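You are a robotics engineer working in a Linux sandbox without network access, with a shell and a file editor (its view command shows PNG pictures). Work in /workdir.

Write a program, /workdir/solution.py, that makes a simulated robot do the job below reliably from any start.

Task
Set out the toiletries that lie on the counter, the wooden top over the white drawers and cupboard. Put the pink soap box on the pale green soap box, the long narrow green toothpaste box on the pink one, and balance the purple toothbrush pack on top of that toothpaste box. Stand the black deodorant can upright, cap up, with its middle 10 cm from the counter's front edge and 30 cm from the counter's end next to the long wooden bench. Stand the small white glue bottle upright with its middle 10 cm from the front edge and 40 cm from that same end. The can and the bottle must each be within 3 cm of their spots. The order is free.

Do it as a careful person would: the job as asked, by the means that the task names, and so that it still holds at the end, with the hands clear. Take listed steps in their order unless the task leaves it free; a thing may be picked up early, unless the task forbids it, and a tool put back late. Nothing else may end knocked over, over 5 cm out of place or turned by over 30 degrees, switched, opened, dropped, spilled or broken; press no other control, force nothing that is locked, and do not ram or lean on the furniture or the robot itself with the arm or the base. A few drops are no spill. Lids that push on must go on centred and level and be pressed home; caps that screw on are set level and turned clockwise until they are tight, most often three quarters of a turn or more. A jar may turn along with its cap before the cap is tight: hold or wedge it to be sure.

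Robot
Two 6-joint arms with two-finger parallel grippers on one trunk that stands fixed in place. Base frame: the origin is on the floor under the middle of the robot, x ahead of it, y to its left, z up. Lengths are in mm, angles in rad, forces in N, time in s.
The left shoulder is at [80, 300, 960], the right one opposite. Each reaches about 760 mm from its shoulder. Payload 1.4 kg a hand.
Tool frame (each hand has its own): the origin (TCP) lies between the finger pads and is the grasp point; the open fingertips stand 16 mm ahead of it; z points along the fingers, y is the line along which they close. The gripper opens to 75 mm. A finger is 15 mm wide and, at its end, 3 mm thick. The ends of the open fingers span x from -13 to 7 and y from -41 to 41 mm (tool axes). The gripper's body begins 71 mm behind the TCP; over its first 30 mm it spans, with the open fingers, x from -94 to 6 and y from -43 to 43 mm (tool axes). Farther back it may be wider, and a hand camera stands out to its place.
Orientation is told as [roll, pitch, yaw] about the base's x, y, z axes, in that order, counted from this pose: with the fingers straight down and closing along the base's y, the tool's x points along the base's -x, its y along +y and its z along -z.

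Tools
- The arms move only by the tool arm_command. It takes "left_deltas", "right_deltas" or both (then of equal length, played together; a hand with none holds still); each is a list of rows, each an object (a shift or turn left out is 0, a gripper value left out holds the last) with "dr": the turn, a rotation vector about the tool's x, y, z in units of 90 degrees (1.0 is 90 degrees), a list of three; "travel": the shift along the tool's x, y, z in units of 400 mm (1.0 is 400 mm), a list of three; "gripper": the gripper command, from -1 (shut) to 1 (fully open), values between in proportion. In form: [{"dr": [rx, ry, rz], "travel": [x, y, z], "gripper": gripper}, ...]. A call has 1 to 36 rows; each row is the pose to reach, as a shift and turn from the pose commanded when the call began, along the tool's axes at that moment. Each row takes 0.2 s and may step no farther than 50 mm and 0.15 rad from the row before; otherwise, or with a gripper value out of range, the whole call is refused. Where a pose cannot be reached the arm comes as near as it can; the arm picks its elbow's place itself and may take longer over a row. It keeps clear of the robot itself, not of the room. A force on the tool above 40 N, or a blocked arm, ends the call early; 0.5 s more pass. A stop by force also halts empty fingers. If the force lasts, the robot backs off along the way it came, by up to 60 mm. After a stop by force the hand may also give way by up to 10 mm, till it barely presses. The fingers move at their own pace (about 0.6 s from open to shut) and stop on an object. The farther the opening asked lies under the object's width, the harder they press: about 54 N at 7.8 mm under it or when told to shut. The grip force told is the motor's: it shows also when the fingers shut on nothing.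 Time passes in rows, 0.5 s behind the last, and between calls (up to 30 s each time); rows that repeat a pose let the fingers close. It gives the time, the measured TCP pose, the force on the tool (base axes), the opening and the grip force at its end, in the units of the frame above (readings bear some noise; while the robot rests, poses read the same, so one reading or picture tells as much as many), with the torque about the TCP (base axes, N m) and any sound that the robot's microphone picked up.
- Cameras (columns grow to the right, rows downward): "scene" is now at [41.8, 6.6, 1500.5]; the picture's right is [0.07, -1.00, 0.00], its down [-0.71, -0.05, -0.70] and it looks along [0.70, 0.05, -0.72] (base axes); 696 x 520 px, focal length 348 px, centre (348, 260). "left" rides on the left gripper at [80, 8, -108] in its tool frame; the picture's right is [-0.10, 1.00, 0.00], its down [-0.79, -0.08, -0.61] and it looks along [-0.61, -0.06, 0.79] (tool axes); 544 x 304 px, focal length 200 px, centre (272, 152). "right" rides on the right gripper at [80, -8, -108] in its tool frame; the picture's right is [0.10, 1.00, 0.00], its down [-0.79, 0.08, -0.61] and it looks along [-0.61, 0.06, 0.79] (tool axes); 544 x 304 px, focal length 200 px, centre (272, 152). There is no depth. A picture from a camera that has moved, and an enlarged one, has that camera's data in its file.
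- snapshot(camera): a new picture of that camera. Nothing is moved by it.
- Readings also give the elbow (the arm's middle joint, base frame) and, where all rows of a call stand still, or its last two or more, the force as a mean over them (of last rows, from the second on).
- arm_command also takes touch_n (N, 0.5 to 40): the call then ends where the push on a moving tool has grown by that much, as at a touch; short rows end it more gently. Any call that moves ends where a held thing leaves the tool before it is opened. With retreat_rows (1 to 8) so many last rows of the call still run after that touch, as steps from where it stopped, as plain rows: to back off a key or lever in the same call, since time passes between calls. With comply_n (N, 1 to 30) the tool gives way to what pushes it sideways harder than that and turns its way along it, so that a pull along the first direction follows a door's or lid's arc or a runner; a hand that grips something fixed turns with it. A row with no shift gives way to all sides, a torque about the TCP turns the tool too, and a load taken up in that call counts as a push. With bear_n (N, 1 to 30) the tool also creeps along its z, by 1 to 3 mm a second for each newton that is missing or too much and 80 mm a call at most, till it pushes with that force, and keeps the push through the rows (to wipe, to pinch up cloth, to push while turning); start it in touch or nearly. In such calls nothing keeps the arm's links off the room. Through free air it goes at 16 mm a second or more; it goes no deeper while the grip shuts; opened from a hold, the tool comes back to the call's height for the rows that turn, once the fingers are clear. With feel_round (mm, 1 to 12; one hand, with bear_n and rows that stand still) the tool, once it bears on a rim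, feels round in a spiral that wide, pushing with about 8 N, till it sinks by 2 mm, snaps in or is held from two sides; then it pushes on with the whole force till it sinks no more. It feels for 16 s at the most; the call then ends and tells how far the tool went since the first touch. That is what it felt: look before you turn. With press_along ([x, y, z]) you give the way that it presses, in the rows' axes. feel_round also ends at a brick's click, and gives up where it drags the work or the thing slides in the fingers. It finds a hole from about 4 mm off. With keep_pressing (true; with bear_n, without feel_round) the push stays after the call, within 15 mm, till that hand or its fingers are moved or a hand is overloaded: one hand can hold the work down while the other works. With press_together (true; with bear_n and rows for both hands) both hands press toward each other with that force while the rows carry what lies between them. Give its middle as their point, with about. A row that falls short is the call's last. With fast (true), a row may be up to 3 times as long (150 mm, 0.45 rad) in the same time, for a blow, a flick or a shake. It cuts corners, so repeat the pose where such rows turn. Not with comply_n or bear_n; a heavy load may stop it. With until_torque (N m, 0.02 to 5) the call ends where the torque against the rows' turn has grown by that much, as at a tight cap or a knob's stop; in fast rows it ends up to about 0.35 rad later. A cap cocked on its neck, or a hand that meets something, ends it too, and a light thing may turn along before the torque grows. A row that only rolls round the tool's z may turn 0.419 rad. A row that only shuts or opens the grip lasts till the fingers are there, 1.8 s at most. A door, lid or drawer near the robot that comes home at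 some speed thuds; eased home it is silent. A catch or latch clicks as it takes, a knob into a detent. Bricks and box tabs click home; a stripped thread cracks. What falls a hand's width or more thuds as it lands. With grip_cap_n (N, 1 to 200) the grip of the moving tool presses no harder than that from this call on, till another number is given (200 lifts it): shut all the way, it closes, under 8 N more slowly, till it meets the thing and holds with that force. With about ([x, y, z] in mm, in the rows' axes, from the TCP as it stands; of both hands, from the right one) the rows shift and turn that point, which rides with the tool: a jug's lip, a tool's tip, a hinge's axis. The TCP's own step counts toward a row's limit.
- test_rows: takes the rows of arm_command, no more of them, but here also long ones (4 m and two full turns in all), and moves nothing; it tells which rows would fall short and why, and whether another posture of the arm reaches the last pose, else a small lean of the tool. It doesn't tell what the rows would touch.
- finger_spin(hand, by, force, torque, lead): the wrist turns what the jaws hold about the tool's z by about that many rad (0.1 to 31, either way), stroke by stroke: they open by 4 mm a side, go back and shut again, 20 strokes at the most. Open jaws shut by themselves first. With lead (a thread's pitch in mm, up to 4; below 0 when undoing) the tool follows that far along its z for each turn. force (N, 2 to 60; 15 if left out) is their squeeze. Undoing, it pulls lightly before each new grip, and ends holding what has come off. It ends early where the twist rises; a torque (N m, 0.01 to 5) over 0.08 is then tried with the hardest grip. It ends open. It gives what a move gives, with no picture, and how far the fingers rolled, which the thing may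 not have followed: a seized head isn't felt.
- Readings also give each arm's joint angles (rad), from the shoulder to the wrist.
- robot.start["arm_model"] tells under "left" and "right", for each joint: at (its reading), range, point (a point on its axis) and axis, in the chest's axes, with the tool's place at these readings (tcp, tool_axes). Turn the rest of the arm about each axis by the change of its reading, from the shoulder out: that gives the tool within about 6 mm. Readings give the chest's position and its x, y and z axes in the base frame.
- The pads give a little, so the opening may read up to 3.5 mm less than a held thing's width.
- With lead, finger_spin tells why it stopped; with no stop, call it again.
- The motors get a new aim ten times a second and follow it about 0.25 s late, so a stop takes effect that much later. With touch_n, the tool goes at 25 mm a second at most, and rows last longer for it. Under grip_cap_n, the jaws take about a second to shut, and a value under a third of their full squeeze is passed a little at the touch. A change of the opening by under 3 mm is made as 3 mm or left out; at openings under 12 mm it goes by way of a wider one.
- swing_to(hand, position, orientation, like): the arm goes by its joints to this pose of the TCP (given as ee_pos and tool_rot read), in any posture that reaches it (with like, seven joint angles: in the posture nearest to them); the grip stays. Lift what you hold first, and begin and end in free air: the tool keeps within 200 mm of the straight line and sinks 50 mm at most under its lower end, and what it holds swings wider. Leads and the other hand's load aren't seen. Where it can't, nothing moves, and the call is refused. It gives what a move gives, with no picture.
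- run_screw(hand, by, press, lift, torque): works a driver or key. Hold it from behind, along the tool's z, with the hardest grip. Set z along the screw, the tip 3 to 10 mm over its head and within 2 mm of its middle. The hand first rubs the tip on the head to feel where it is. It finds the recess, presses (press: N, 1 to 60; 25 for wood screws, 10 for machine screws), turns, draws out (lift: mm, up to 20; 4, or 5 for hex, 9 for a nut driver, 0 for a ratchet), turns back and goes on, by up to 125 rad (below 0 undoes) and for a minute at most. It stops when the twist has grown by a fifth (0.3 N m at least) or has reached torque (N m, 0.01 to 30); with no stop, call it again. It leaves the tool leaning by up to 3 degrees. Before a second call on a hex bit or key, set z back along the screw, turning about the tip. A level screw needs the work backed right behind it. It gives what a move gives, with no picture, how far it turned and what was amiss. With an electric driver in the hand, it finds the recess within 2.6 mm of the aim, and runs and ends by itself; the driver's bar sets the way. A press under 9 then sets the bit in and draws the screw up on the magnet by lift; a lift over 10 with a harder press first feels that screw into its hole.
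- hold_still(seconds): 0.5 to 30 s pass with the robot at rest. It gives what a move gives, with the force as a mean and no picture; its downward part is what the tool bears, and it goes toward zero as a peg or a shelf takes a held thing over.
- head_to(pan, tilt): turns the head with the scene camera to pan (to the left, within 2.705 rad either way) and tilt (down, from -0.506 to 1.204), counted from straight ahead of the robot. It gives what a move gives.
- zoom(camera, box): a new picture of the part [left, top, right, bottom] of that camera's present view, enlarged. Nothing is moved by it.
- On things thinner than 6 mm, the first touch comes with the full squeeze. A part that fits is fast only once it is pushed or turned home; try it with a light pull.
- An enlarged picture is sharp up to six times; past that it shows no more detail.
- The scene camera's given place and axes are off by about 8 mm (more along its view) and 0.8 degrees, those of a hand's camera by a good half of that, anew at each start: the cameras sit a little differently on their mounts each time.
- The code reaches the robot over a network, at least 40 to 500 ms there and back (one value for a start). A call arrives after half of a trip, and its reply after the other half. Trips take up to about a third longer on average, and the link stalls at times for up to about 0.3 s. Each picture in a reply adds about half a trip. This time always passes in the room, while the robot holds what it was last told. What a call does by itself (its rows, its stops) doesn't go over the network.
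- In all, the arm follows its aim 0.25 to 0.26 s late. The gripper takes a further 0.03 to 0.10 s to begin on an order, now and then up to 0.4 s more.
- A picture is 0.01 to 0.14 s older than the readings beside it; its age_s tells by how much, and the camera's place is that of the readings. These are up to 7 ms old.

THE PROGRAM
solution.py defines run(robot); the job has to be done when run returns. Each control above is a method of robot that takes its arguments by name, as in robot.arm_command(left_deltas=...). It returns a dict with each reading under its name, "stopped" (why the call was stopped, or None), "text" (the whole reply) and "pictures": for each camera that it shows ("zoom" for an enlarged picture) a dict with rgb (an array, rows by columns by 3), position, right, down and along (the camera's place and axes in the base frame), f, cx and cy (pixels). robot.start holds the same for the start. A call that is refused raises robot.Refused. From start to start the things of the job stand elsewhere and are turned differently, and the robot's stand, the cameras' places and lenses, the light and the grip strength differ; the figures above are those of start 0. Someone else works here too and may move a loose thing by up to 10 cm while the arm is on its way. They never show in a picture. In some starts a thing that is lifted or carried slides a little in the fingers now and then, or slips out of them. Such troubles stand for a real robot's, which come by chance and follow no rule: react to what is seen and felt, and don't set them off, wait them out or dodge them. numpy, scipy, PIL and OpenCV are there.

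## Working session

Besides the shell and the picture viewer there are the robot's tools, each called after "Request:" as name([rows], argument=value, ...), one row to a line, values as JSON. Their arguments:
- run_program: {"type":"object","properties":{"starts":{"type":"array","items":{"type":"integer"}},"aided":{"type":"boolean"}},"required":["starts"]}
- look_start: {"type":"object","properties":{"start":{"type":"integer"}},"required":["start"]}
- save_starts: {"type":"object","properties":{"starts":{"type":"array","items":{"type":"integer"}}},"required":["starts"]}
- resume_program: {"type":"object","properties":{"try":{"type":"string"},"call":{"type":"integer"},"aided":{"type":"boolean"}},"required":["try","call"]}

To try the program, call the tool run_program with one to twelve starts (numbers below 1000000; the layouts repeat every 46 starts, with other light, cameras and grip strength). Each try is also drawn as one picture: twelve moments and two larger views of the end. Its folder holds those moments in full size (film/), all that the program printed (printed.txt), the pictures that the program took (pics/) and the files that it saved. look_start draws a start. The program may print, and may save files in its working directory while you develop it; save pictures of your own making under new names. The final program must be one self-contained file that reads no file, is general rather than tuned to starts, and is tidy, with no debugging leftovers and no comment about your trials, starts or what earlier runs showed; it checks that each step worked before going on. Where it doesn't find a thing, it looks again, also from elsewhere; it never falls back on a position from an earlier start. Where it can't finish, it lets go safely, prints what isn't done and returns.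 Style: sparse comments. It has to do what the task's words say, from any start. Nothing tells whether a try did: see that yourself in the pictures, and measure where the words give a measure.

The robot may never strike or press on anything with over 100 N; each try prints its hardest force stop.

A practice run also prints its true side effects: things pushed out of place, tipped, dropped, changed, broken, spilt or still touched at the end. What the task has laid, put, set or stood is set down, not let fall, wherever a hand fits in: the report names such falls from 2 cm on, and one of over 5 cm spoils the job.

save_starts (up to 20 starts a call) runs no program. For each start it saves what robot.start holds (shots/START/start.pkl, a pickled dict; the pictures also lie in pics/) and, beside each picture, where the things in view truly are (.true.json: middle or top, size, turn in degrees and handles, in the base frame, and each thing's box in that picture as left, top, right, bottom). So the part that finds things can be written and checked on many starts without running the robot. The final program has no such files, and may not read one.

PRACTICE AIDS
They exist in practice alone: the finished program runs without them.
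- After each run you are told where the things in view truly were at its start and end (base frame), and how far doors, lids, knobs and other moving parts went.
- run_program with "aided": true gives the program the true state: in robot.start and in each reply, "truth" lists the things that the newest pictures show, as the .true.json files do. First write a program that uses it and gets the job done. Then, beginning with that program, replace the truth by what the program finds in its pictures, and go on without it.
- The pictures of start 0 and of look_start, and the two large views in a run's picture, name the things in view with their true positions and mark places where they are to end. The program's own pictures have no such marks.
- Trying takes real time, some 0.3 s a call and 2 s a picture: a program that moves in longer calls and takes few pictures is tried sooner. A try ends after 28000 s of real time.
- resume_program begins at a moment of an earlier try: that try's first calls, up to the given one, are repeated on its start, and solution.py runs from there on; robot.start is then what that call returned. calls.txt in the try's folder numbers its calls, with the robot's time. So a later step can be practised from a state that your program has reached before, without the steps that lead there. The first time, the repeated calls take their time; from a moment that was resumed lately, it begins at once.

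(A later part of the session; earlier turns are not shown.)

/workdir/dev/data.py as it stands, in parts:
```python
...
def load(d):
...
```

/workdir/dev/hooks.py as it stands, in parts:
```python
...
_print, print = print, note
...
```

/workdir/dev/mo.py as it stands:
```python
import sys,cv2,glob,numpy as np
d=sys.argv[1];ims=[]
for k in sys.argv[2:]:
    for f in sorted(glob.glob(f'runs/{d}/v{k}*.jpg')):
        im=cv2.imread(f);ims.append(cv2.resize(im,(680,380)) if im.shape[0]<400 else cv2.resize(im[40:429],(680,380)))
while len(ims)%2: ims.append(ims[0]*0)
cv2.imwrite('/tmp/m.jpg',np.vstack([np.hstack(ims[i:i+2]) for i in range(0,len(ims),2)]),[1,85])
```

View /tmp/m1.jpg

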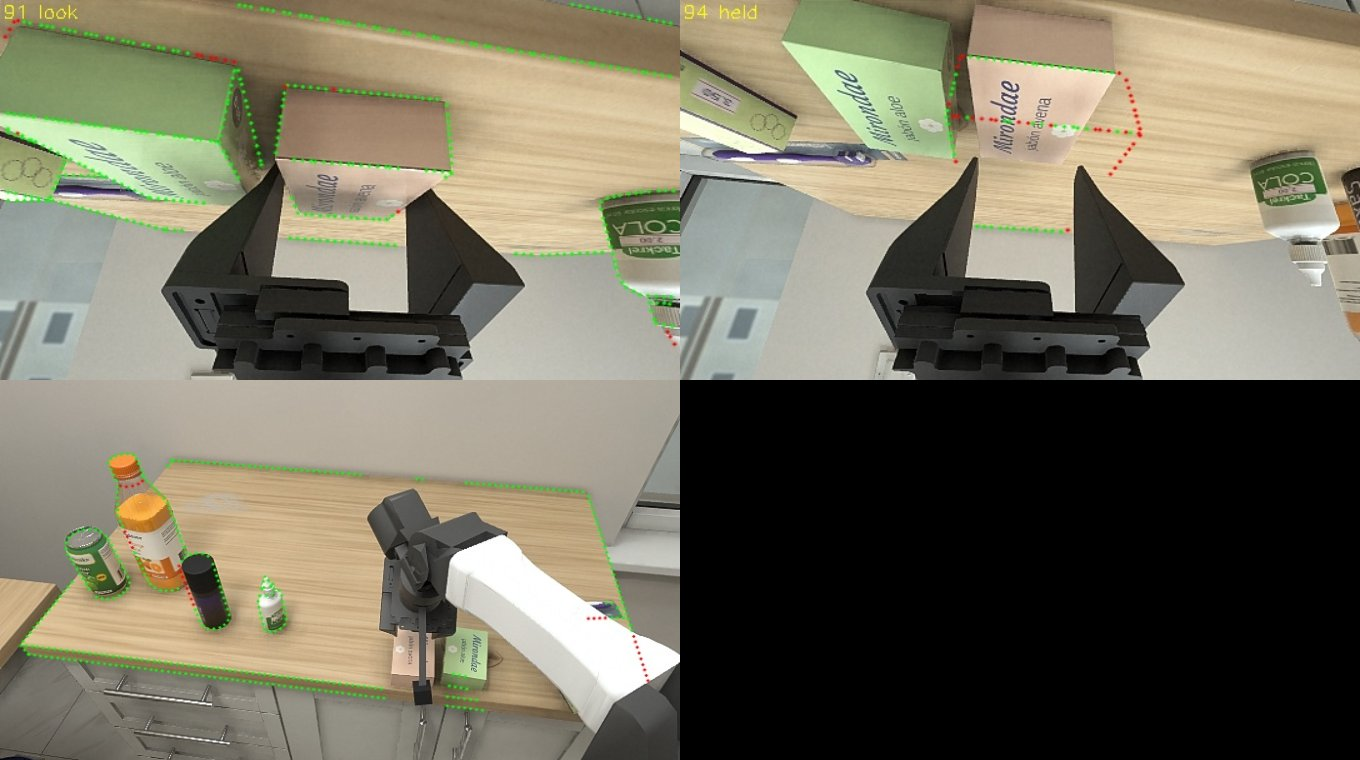

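View /tmp/m.jpg

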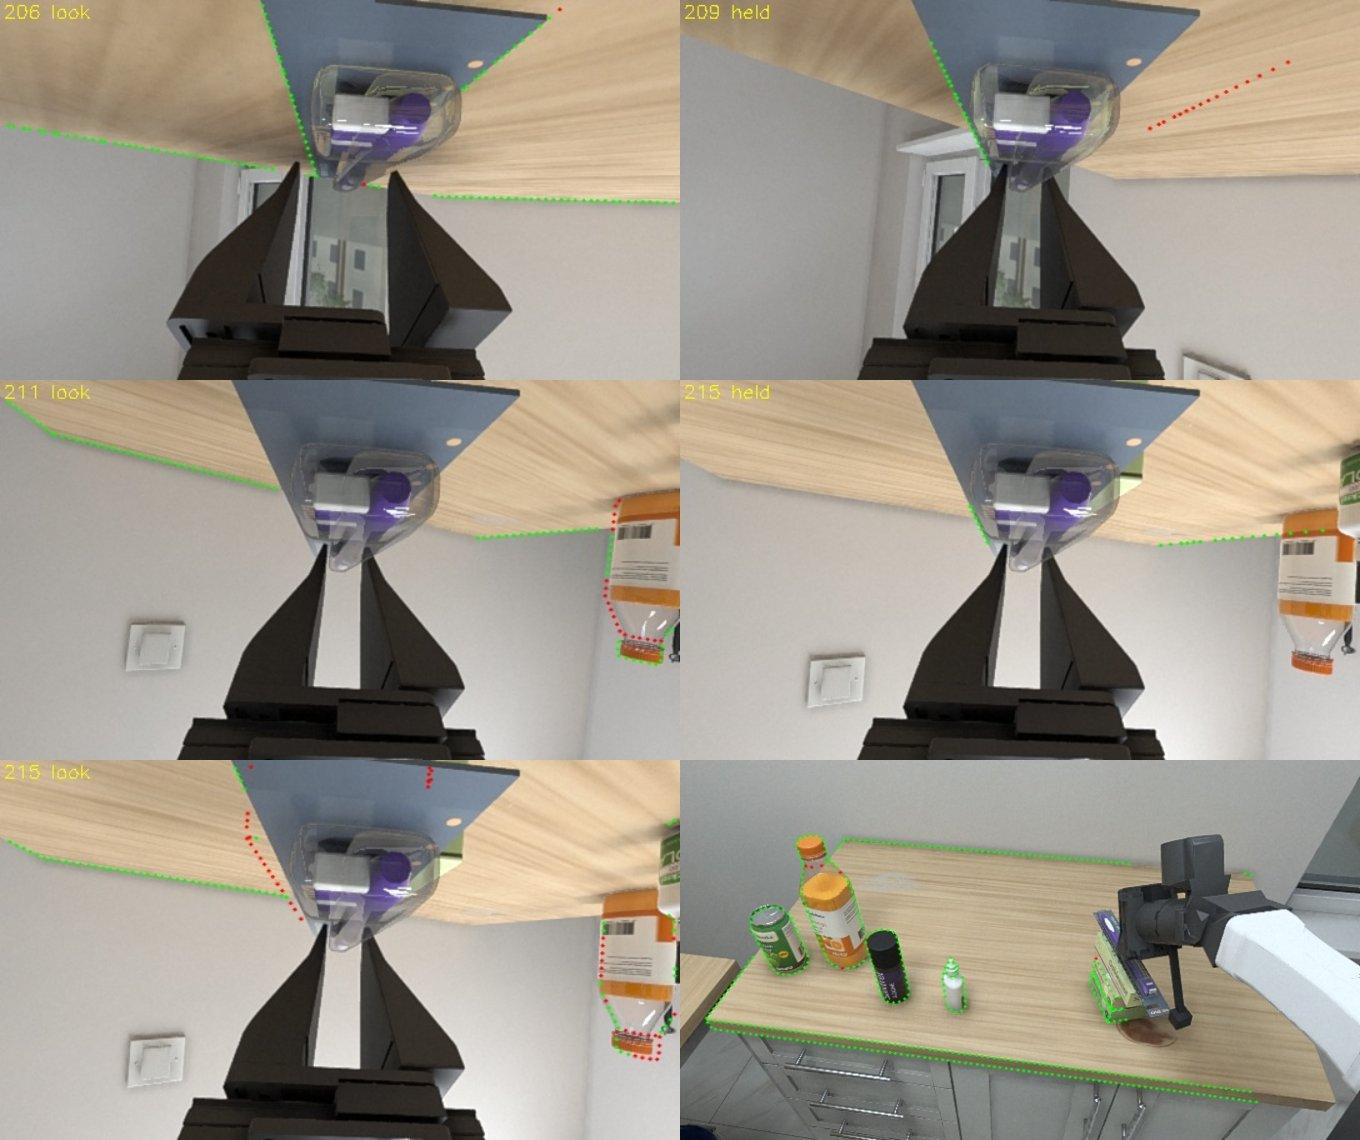

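```bash
cd /workdir && python - <<'E'
import pickle
for d,h,rng in (('018_start104','right',(91,118)),('018_start22','right',(181,192))):
    L=pickle.load(open(f'runs/{d}/log.pkl','rb'))
    for i in range(*rng):
        if i>=len(L): break
        n,k,r=L[i]
        if n=='arm_command': print(i+1,r['time_s'],k,r[h+'_ee_pos'],r[h+'_gripper_width'],r[h+'_gripper_force'],[l for l in r['text'].split('\n') if not l.startswith(('left','right','time','chest','head'))])
E
grep -n "FETCH pack" -A26 runs/018_start22/notes.txt | cut -c1-220; grep -h "grip " runs/018*/notes.txt | awk '{print $3,$4}' | grep -v "^0\." | tr '\n' ';'
```

```text
92 152.2 {'grip_cap_n': 20} [521.1, -9.8, 915.9] 63.3 16.4 []
93 154.6 {} [500.5, -10.9, 960.4] 64.2 0.1 []
112 168.9 {} [501.1, -9.8, 971.6] 0.0 45.6 ['stopped in row 1 (right hand): the held thing left the tool; the commanded pose is now the measured one']
113 171.5 {} [504.1, -9.0, 941.4] 0.0 45.9 []
114 173.4 {} [504.9, -5.9, 942.0] 74.7 0.1 []
115 177.4 {} [480.5, -147.8, 1222.3] 74.7 0.0 []
116 181.4 {} [337.0, -448.0, 1178.7] 74.7 0.3 []
117 185.3 {} [145.8, -521.7, 1094.9] 74.7 0.0 []
182 343.2 {} [625.6, -243.3, 932.9] 50.3 0.1 []
184 345.0 {} [632.2, -233.0, 914.5] 50.3 0.1 []
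186 347.1 {'grip_cap_n': 15} [632.1, -233.1, 911.2] 32.6 11.0 []
187 348.3 {} [629.8, -237.4, 916.0] 19.7 15.2 ['stopped in row 3 (right hand): the held thing left the tool; the commanded pose is now the measured one']
188 350.6 {} [614.9, -255.5, 942.2] 19.2 13.2 []
189 354.4 {} [420.0, -511.5, 1064.1] 19.2 12.6 []
190 357.9 {} [160.6, -523.9, 1096.3] 19.2 13.7 []
82:[175] FETCH pack right cost 9.9 tilt 50 lean -2 q [ -1  53  48  46 -37 -45] [-59.    0.1  13.3]
83-[179] look r d [ 3.6 -5.7  0.6 -1.5 -0.3 -0.5] counter:0.99/73 green:0.79/43 can:1.00/14 glue:0.87/20 pink:0.83/22 paste:0.73/56 pack:1.00/36
84-[182]   glide 34 x 3 left [-0.   0.   0.3] F [-9.7  1.1 -2.4]
85-[183] look r d [ 0.4 -0.5  0.2  0.1 -0.   0.1] counter:0.98/57 green:1.00/24 can:0.85/14 glue:0.89/23 pink:0.79/29 paste:0.79/39 pack:1.00/32
86-[185] look r d [ 0.2 -0.6  0.5 -0.1  0.  -0.1] counter:1.00/57 green:1.00/23 can:0.93/14 glue:0.84/24 pink:1.00/26 paste:0.96/26 pack:1.00/30
87-[186]   grip 32.6 11.0
88-[187] STOP stopped in row 3 (right hand): the held thing left the tool; the commanded pose is now the measured one
89-[187] Trying again: stopped in row 3 (right hand): the held thing left the tool; the commanded pose is now the measured one
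90-[188]   glide 45 x 1 left [ 0.1  0.  12.2] F [-8.2  2.  -3.6]
91-[191] survey green:0.92 juice:0.53 drink:0.55 can:0.92 glue:0.22 pink:0.63 paste:0.88 MISSING ['pack']
92-[195] survey green:0.98 juice:0.57 drink:0.60 can:0.92 glue:0.22 pink:0.64 paste:0.87 MISSING ['pack']
93-[197] look l d [ 3.8 10.1  3.3  1.2 -0.8  0.3] counter:1.00/63 can:1.00/36 glue:0.92/31
94-[201] look l d [ 1.4 -5.2 -0.2 -0.7 -0.   0.1] counter:0.99/116 green:0.99/26 can:1.00/35 glue:0.94/33 pink:0.96/25 paste:0.98/47
95-[206] look l d [-1.6 -4.  -0.8 -0.6  0.5 -0.4] counter:1.00/102 green:0.95/20 glue:1.00/6 pink:0.90/18 paste:1.00/32
96-[210] look r d [ 1.7 -1.6  0.7  0.2  0.2  0.5] counter:0.98/59 green:0.90/29 pink:0.75/43 paste:1.00/95
97-[211] SHOVE pack right  cost 2.1 tilt 41 at [-73.2 -13.    0. ] [13.3 78.3  0. ] from [ 644.3 -289.8  907.5] 83 to [ 604.2 -274.   907.5] 54
98-[212]   grip 19.2 12.6
99-[215] look r d [-12.6   2.7  -7.5  -0.3  -1.1  -0.7] counter:0.94/84 pack:0.17/47
100-[215] Trying again: the toothbrush pack is not where it was seen
101-[218] survey green:0.95 juice:0.56 drink:0.55 can:0.93 glue:0.62 pink:0.63 paste:0.87 MISSING ['pack']
102-[222] survey green:0.91 juice:0.55 drink:0.61 can:0.92 glue:0.68 pink:0.65 paste:0.87 MISSING ['pack']
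103-[224] look l d [ 0.8  9.7  1.9  1.2 -0.4  0.7] counter:1.00/61 can:1.00/36 glue:0.94/31
104-[228] look l d [ 0.7 -5.8 -1.  -0.6 -0.1 -0.2] counter:0.99/117 green:0.93/26 can:1.00/36 glue:0.97/33 pink:0.93/24 paste:1.00/45
105-[233] look l d [-1.5 -4.  -0.8 -0.6  0.5 -0.4] counter:1.00/101 green:0.95/20 glue:0.83/6 pink:0.92/18 paste:1.00/32
106-[237] look r d [12.3 -2.   7.   0.3  1.1  0.6] counter:1.00/60 green:0.76/29 pink:0.81/43 paste:0.98/94
107-[238] SHOVE pack right  cost 2.1 tilt 42 at [-73.2 -13.    0. ] [13.3 78.3  0. ] from [ 642.6 -308.5  907.5] 83 to [ 602.4 -292.8  907.5] 54
108-[239]   grip 19.2 12.6
47.6 35.8;33.4 13.6;63.2 16.5;39.0 16.1;19.6 10.3;47.6 32.8;34.3 13.9;47.9 39.2;30.4 12.6;63.0 16.1;38.8 18.6;19.6 11.5;48.0 35.5;33.9 13.5;63.3 16.4;47.6 38.7;33.5 14.4;63.2 16.2;39.0 16.3;34.3 10.8;again: the;34.3 12.0;again: the;34.7 11.0;again: the;19.5 13.4;47.6 33.6;38.6 12.1;63.0 16.2;38.9 16.6;34.5 12.8;again: the;19.6 12.8;47.6 35.8;30.3 12.9;63.2 16.7;38.8 15.9;34.7 9.2;again: the;19.7 10.6;47.5 38.9;38.1 12.5;63.6 15.8;38.9 16.7;32.6 11.0;19.2 12.6;19.2 12.6;19.2 12.6;47.5 35.5;38.3 12.3;63.0 16.5;38.9 18.0;34.3 13.1;again: the;19.1 11.1;47.7 35.1;33.6 14.8;63.3 16.3;39.3 16.6;34.5 12.2;again: the;19.2 10.3;47.7 34.7;31.4 11.1;63.3 16.4;39.0 16.7;34.4 13.1;again: the;19.6 12.4;47.5 36.2;32.9 13.3;63.1 15.9;39.0 16.5;19.6 13.0;
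```

View /workdir/runs/018_start22/film.png

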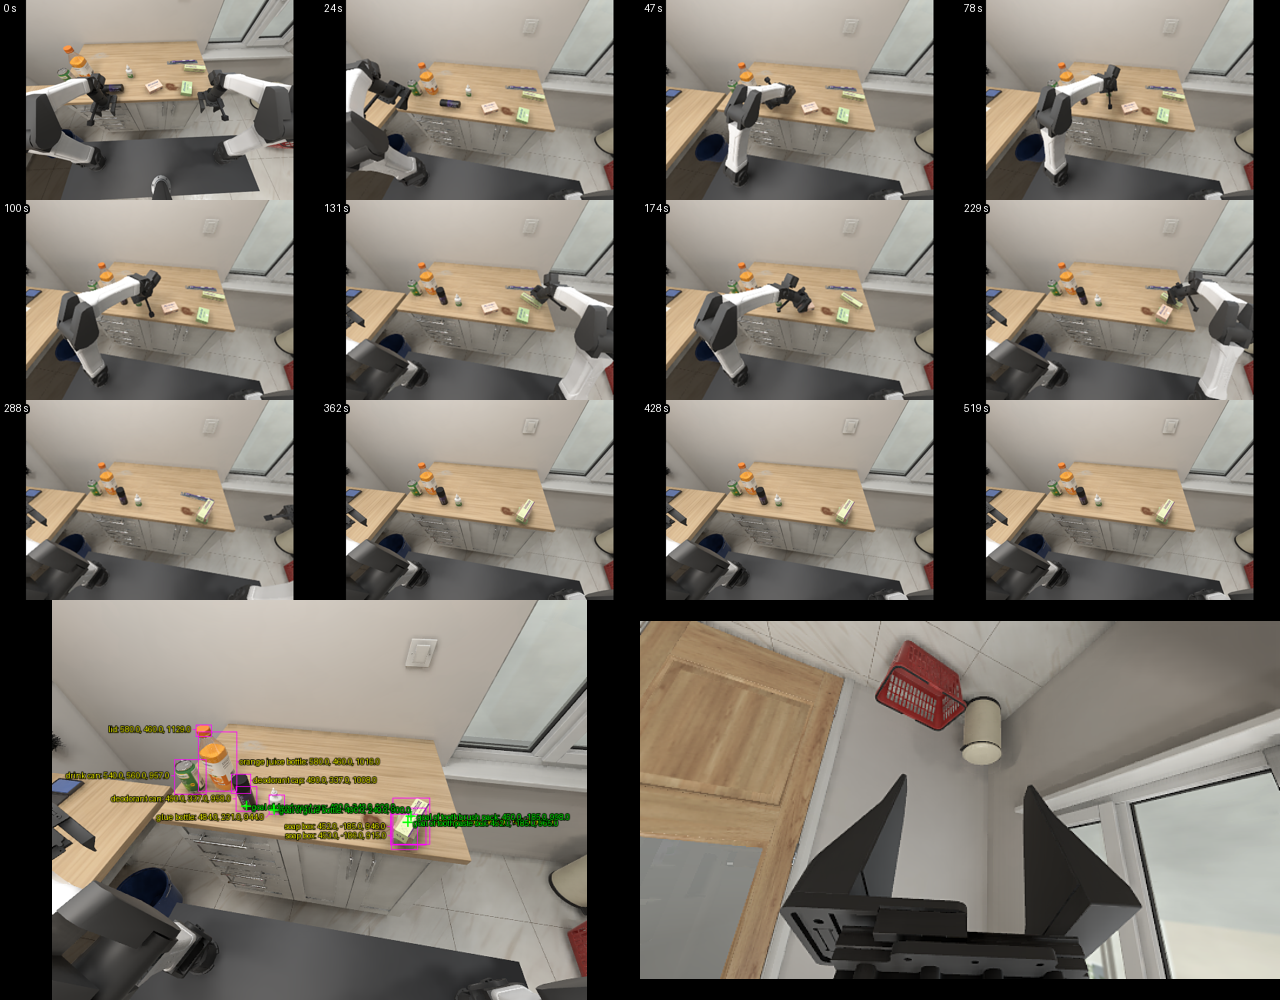

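```bash
cd /workdir && for s in 97 99 102 105; do echo == $s; grep -B1 -A1 "not where" runs/018_start$s/notes.txt | cut -c1-230; done; grep -h "held" runs/018*/notes.txt | awk '{gsub(/[\[\]]/," "); if ($5*$5+$6*$6+$7*$7>9 || $8*$8+$9*$9+$10*$10>9 || $11<0.8) print}' | cut -c1-120
```

```text
== 97
[85] look r d [-8.8 -7.7 -2.7 -3.3 -0.2  0.4] counter:1.00/163 green:0.99/67 pink:0.19/75 paste:1.00/73 pack:1.00/12 can:1.00/28 glue:0.97/48
[85] Trying again: the pink soap box is not where it was seen
[90] survey green:0.98 paste:0.91 pack:0.92 juice:0.53 drink:0.60 can:0.94 glue:0.75 pink:0.95[14.9 48.4  0. ]  
== 99
[35] look l d [-0.1  0.7 -1.  -0.2  0.2  0.1] counter:1.00/59 can:0.95/56 pink:0.56/3 glue:0.50/15
[35] Trying again: the glue bottle is not where it was seen
[36]   glide 45 x 1 left [ 6.6 -1.   1.9] F [-1.6 -1.  -3.3]
--
[133] look r d [ 4.2 -4.1 -0.6 -1.3 -1.1 -0.3] counter:0.98/134 green:1.00/37 pink:0.17/75 can:0.45/11 glue:1.00/6
[133] Trying again: the pink soap box is not where it was seen
[138] survey green:0.91 paste:0.83 juice:0.54 drink:0.60 can:0.70 glue:0.84 pack:0.71 pink:0.82[ 16.5 -74.1   0. ]  
== 102
[115] look r d [ 3.4  5.5 -0.7  0.5 -0.2  0.9] counter:0.95/130 pink:0.12/71 can:1.00/20 glue:0.96/12 pack:1.00/21
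[115] Trying again: the pink soap box is not where it was seen
[120] survey green:0.83 paste:0.74 juice:0.51 drink:0.60 can:0.93 glue:0.81 pack:0.85 pink:0.83[ 59.  -76.4   0. ]  
== 105
[111] look r d [-1.  -0.3 -2.1  0.3  0.1  0. ] counter:0.95/75 paste:0.21/77 pack:1.00/8
[111] Trying again: the toothpaste box is not where it was seen
[115] survey green:0.80 pack:0.84 juice:0.55 drink:0.61 can:0.93 glue:0.78 pink:0.92 paste:0.93[ 9.2 75.   0. ]  
--
[167] look r d [ 0.4 -0.6  2.2  0.1 -0.1  0. ] counter:1.00/67 pack:0.94/33 can:1.00/14 glue:0.95/29 paste:0.22/13
[167] Trying again: the toothpaste box is not where it was seen
[171] survey green:0.72 pack:0.84 juice:0.55 drink:0.60 can:0.93 glue:0.71 pink:0.66 paste:0.91  
 70  held glue moved  -0.7 -0.1  3.5    0.  -1.  -0.1    0.9 32.   w 33.4
 182  held pack moved  4.8 4.5 4.    -0.7  0.4  0.6    1. 28.  w 19.6
 62  held glue moved  -7.3 -0.3  8.8   -0.4  1.   0.1    0.9 26.   w 34.3
 191  held pack moved  -1.7 -4.7  1.9   -0.1 -0.3 -0.1    1. 49.  w 19.6
 94  held pink moved   7.3 -1.8 -6.9     0.4 -12.1   0.4    0.6 91.   w 64.2
 230  held pack moved  -1.8 -3.7  0.1   -0.2 -1.1 -1.6    0.9 39.   w 19.5
 198  held pack moved  -1.4 -4.7  2.4   -0.1 -0.  -0.4    1. 31.  w 19.6
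 75  held glue moved   1.5  0.4 -4.8    0.4 -2.2  0.3    1. 34.  w 30.3
 209  held pack moved  -4.9 -1.3 -4.3    0.3  0.9 -0.3    0.6 36.   w 19.7
 211  held pack moved  -0.7  0.5 -0.6   0.9 2.1 0.8    0.7 29.   w 19.7
 205  held pack moved  -0.9  4.9  1.3   -0.2 -0.3 -0.2    1. 51.  w 19.1
 236  held pack moved  0.8 5.1 0.6   -0.5 -0.2  0.3    1. 39.  w 19.2
 37  held can moved  -0.7  0.1  1.6   -0.   6.1 -0.     1. 42.  w 47.7
 143  held paste moved   2.3 -0.6  2.6    0.5 -2.   0.2    1. 91.  w 39.0
 187  held pack moved  4.2 4.6 4.5   -0.5 -0.4  0.7    1. 27.  w 19.6
 99  held glue moved   2.5  0.1 -4.    -0.4 -3.9 -1.2    0.9 35.   w 32.9
 215  held pack moved  0.3 5.  0.3   -0.4 -0.3  0.1    1. 35.  w 19.6
```

```bash
cd /workdir && grep -A22 "FETCH glue" runs/018_start22/notes.txt | cut -c1-170 | head -24; python dev/mo.py 018_start22 059 062 065_held 069_held; ls runs/018_start22/v0[56]*
```

```text
[46] FETCH glue left cost 2.3 tilt 50 lean 0 q [-19  34  75  30 -29 -29] [-2.2  3.2 -7. ]
[51] look l d [ 3.8 -6.5  7.7  0.   0.4  0.3] counter:1.00/64 pack:1.00/5 glue:0.98/61 can:1.00/32
[54]   glide 26 x 3 left [ 0.2 -0.8  1.7] F [-2.3  1.4 -1.3]
[55] look l d [-0.1  2.5 -0.4  0.1 -0.1 -0.1] counter:1.00/52 pack:0.74/3 glue:0.92/65 can:1.00/38
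[58] look l d [-0.1  0.2  0.1  0.   0.   0.1] counter:1.00/53 pack:0.55/2 glue:0.96/65 can:1.00/38
[61] look l d [-0.  -2.   0.2 -0.  -0.  -0. ] counter:1.00/50 glue:0.96/55 can:1.00/4
[62]   grip 38.1 12.5
[63]   glide 60 x 1 left [-0.1  0.4  7.8] F [-0.2  1.3 -4.5]
[64] held glue moved [ 0.9  0.  -0.3] [ 0.  -1.1  0.3] [ 0.9 35. ] w 38.1
[66] held glue moved [-0.1  0.   0.4] [0.1 0.  0.1] [ 0.9 35. ] w 38.1
[66] look l d [ 2.3  6.3 -3.5  0.2 -0.3 -0.1] counter:0.93/82 can:1.00/42
[69]   glide 33 x 3 left [1.6 0.6 1.9] F [-5.5  3.3 -3.4]
[70] held glue moved [-0.  -0.   0.1] [ 0.1 -0.1  0.1] [ 0.9 36. ] w 38.1
[70] look l d [ 0.4  1.5  0.  -0.  -0.1  0.1] counter:0.89/87 can:1.00/28
[76] survey green:0.98 pink:0.92 paste:0.85 pack:0.90 juice:0.56 drink:0.57 can:0.93 glue:0.23  
[76] SHOVE paste right  cost 2.2 tilt 36 at [-45.3 -23.    0. ] [13.9 78.7  0. ] from [ 633.3 -282.4  917. ] 82 to [ 596.9 -260.7  917. ] 36
[77]   grip 0.0 0.1
[80] look r d [ 1.7 -6.8  7.2 -0.3 -3.  -0.1] counter:1.00/90 green:1.00/23 pink:0.91/37 paste:0.84/94 pack:0.92/25
[83]   glide 36 x 3 left [-1.1  1.1 -0.9] F [-4.5 -0.6 -0.6]
[84] look r d [ 1.9  0.8 -1.6 -0.1  0.3  0.1] counter:0.99/102 pink:1.00/11 paste:0.93/92 pack:0.88/12
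[86]   glide 88 x 1 left [-5.5  0.2 -4.8] F [ 5.9 -0.1  0.3]
[91] survey green:0.98 pink:0.92 pack:0.89 juice:0.56 drink:0.58 can:0.92 glue:0.24 paste:0.85[-8.4 -1.7  0. ]  
[91] FETCH pink left cost 8.9 tilt 49 lean 2 q [-26  24  98  15  26  25] [11.   0.1  7.5]
runs/018_start22/v051_look.jpg
runs/018_start22/v055_look.jpg
runs/018_start22/v058_look.jpg
runs/018_start22/v061_look.jpg
runs/018_start22/v064_held.jpg
runs/018_start22/v066_held.jpg
runs/018_start22/v066_look.jpgTraceback (most recent call last):
  File "/workdir/dev/mo.py", line 7, in <module>
    cv2.imwrite('/tmp/m.jpg',np.vstack([np.hstack(ims[i:i+2]) for i in range(0,len(ims),2)]),[1,85])
                             ~~~~~~~~~^^^^^^^^^^^^^^^^^^^^^^^^^^^^^^^^^^^^^^^^^^^^^^^^^^^^^^
    return _nx.concatenate(arrs, 0, dtype=dtype, casting=casting)
           ~~~~~~~~~~~~~~~^^^^^^^^^^^^^^^^^^^^^^^^^^^^^^^^^^^^^^^
ValueError: need at least one array to concatenate
```

View /tmp/m.jpg

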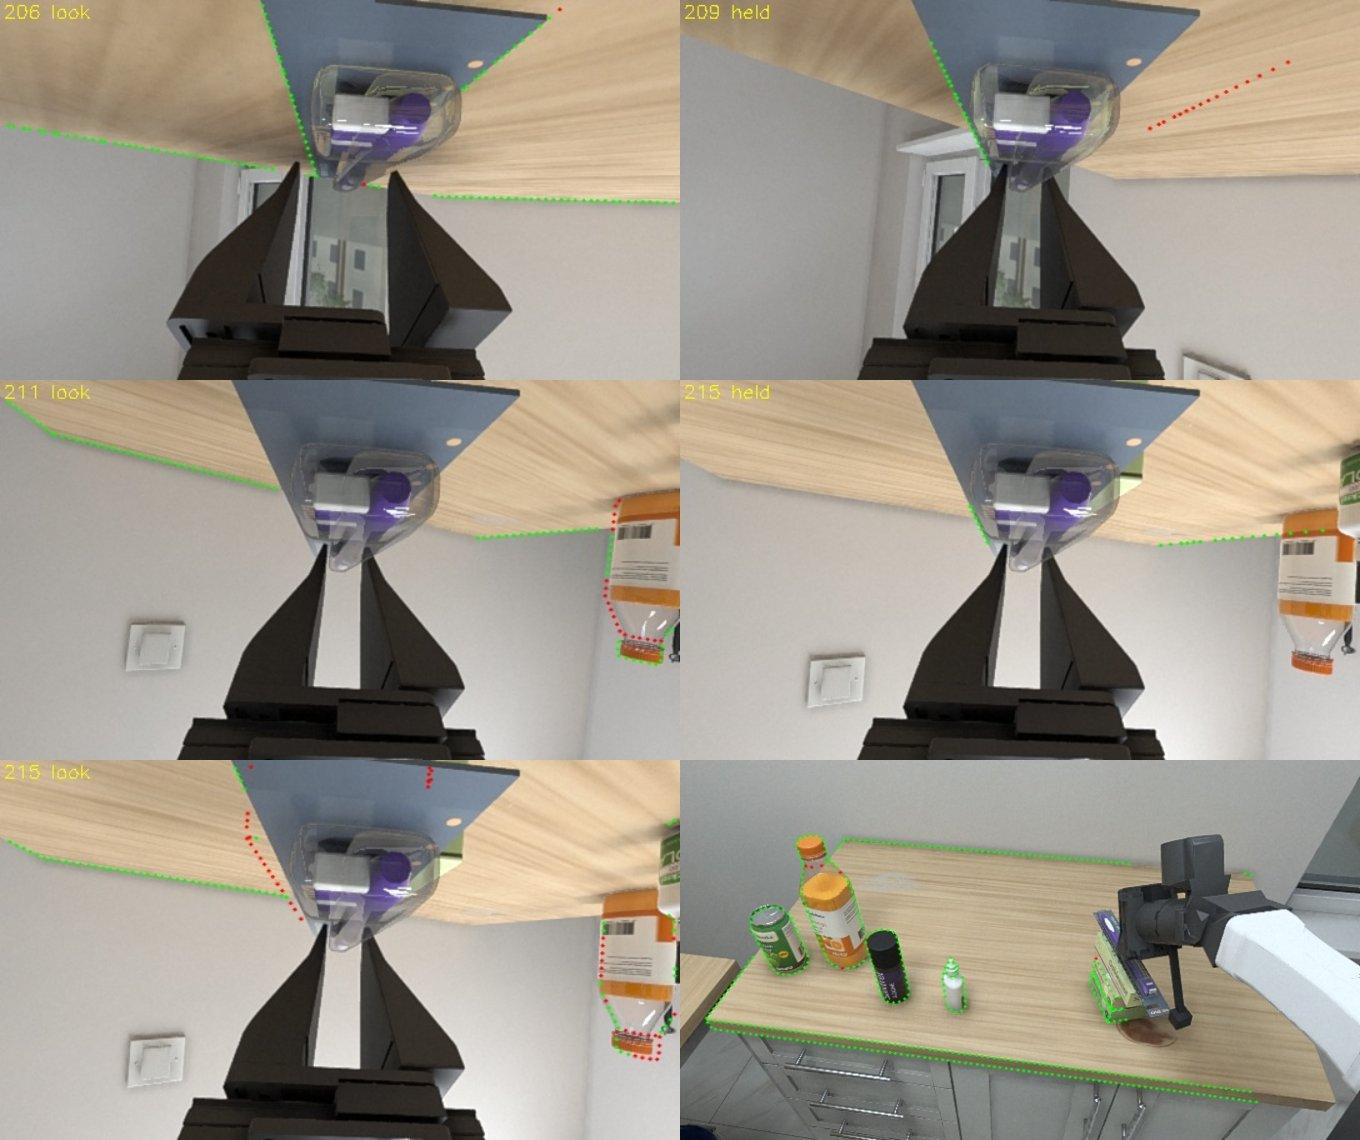

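```bash
cd /workdir && grep -l "held glue moved \[-7.3" runs/018*/notes.txt; grep -A20 "FETCH glue" runs/018_start2/notes.txt | cut -c1-170 | sed -n 5,18p; python dev/mo.py 018_start2 059 062; 
```

```text
runs/018_start101/notes.txt
[65] look l d [ 0.6 -0.3 -0.1  0.  -0.  -0. ] counter:1.00/60 green:0.92/36 paste:0.96/45 pack:1.00/10 pink:0.96/37 glue:0.95/63
[68]   glide 39 x 3 left [-0.9  3.7 -2.4] F [ 4.4 -0.1  0.6]
[69] look l d [0.1 0.2 0.5 0.2 0.  0.1] counter:0.99/54 green:0.99/34 paste:0.99/44 pack:1.00/10 glue:0.93/55
[70]   grip 30.3 12.9
[71]   glide 60 x 1 left [ 3.3 -1.4 11.4] F [ 7.1 -3.4  0.2]
[72] held glue moved [-0.5  0.1  1.1] [ 0.  -0.6  0.1] [ 0.9 32. ] w 30.3
[75] held glue moved [ 1.5  0.4 -4.8] [ 0.4 -2.2  0.3] [ 1. 34.] w 30.3
[75] look l d [-4.2 11.9  0.2  0.3  1.8 -0.4] counter:0.93/81 can:1.00/44
[78]   glide 29 x 3 left [-1.5  0.3  2.1] F [ 3.8 -2.7  0.9]
[79] held glue moved [-0.  -0.   0.2] [0.1 0.  0.1] [ 1. 34.] w 30.3
[79] look l d [-0.   1.4  0.3 -0.   0.  -0.1] counter:0.87/86 can:0.81/42
[80]   glide 17 x 1 left [-1.9  2.1 -2.8] F [ 3.6 -1.7  2.2]
[82]   glide 60 x 1 left [ 3.5 -2.3 -2.2] F [ 0.7  0.3 -2.2]
[86] survey green:0.98 paste:0.92 pack:0.92 pink:0.68 juice:0.49 drink:0.65 can:0.17 glue:0.85[ -0.9 -10.7   0. ]  
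```

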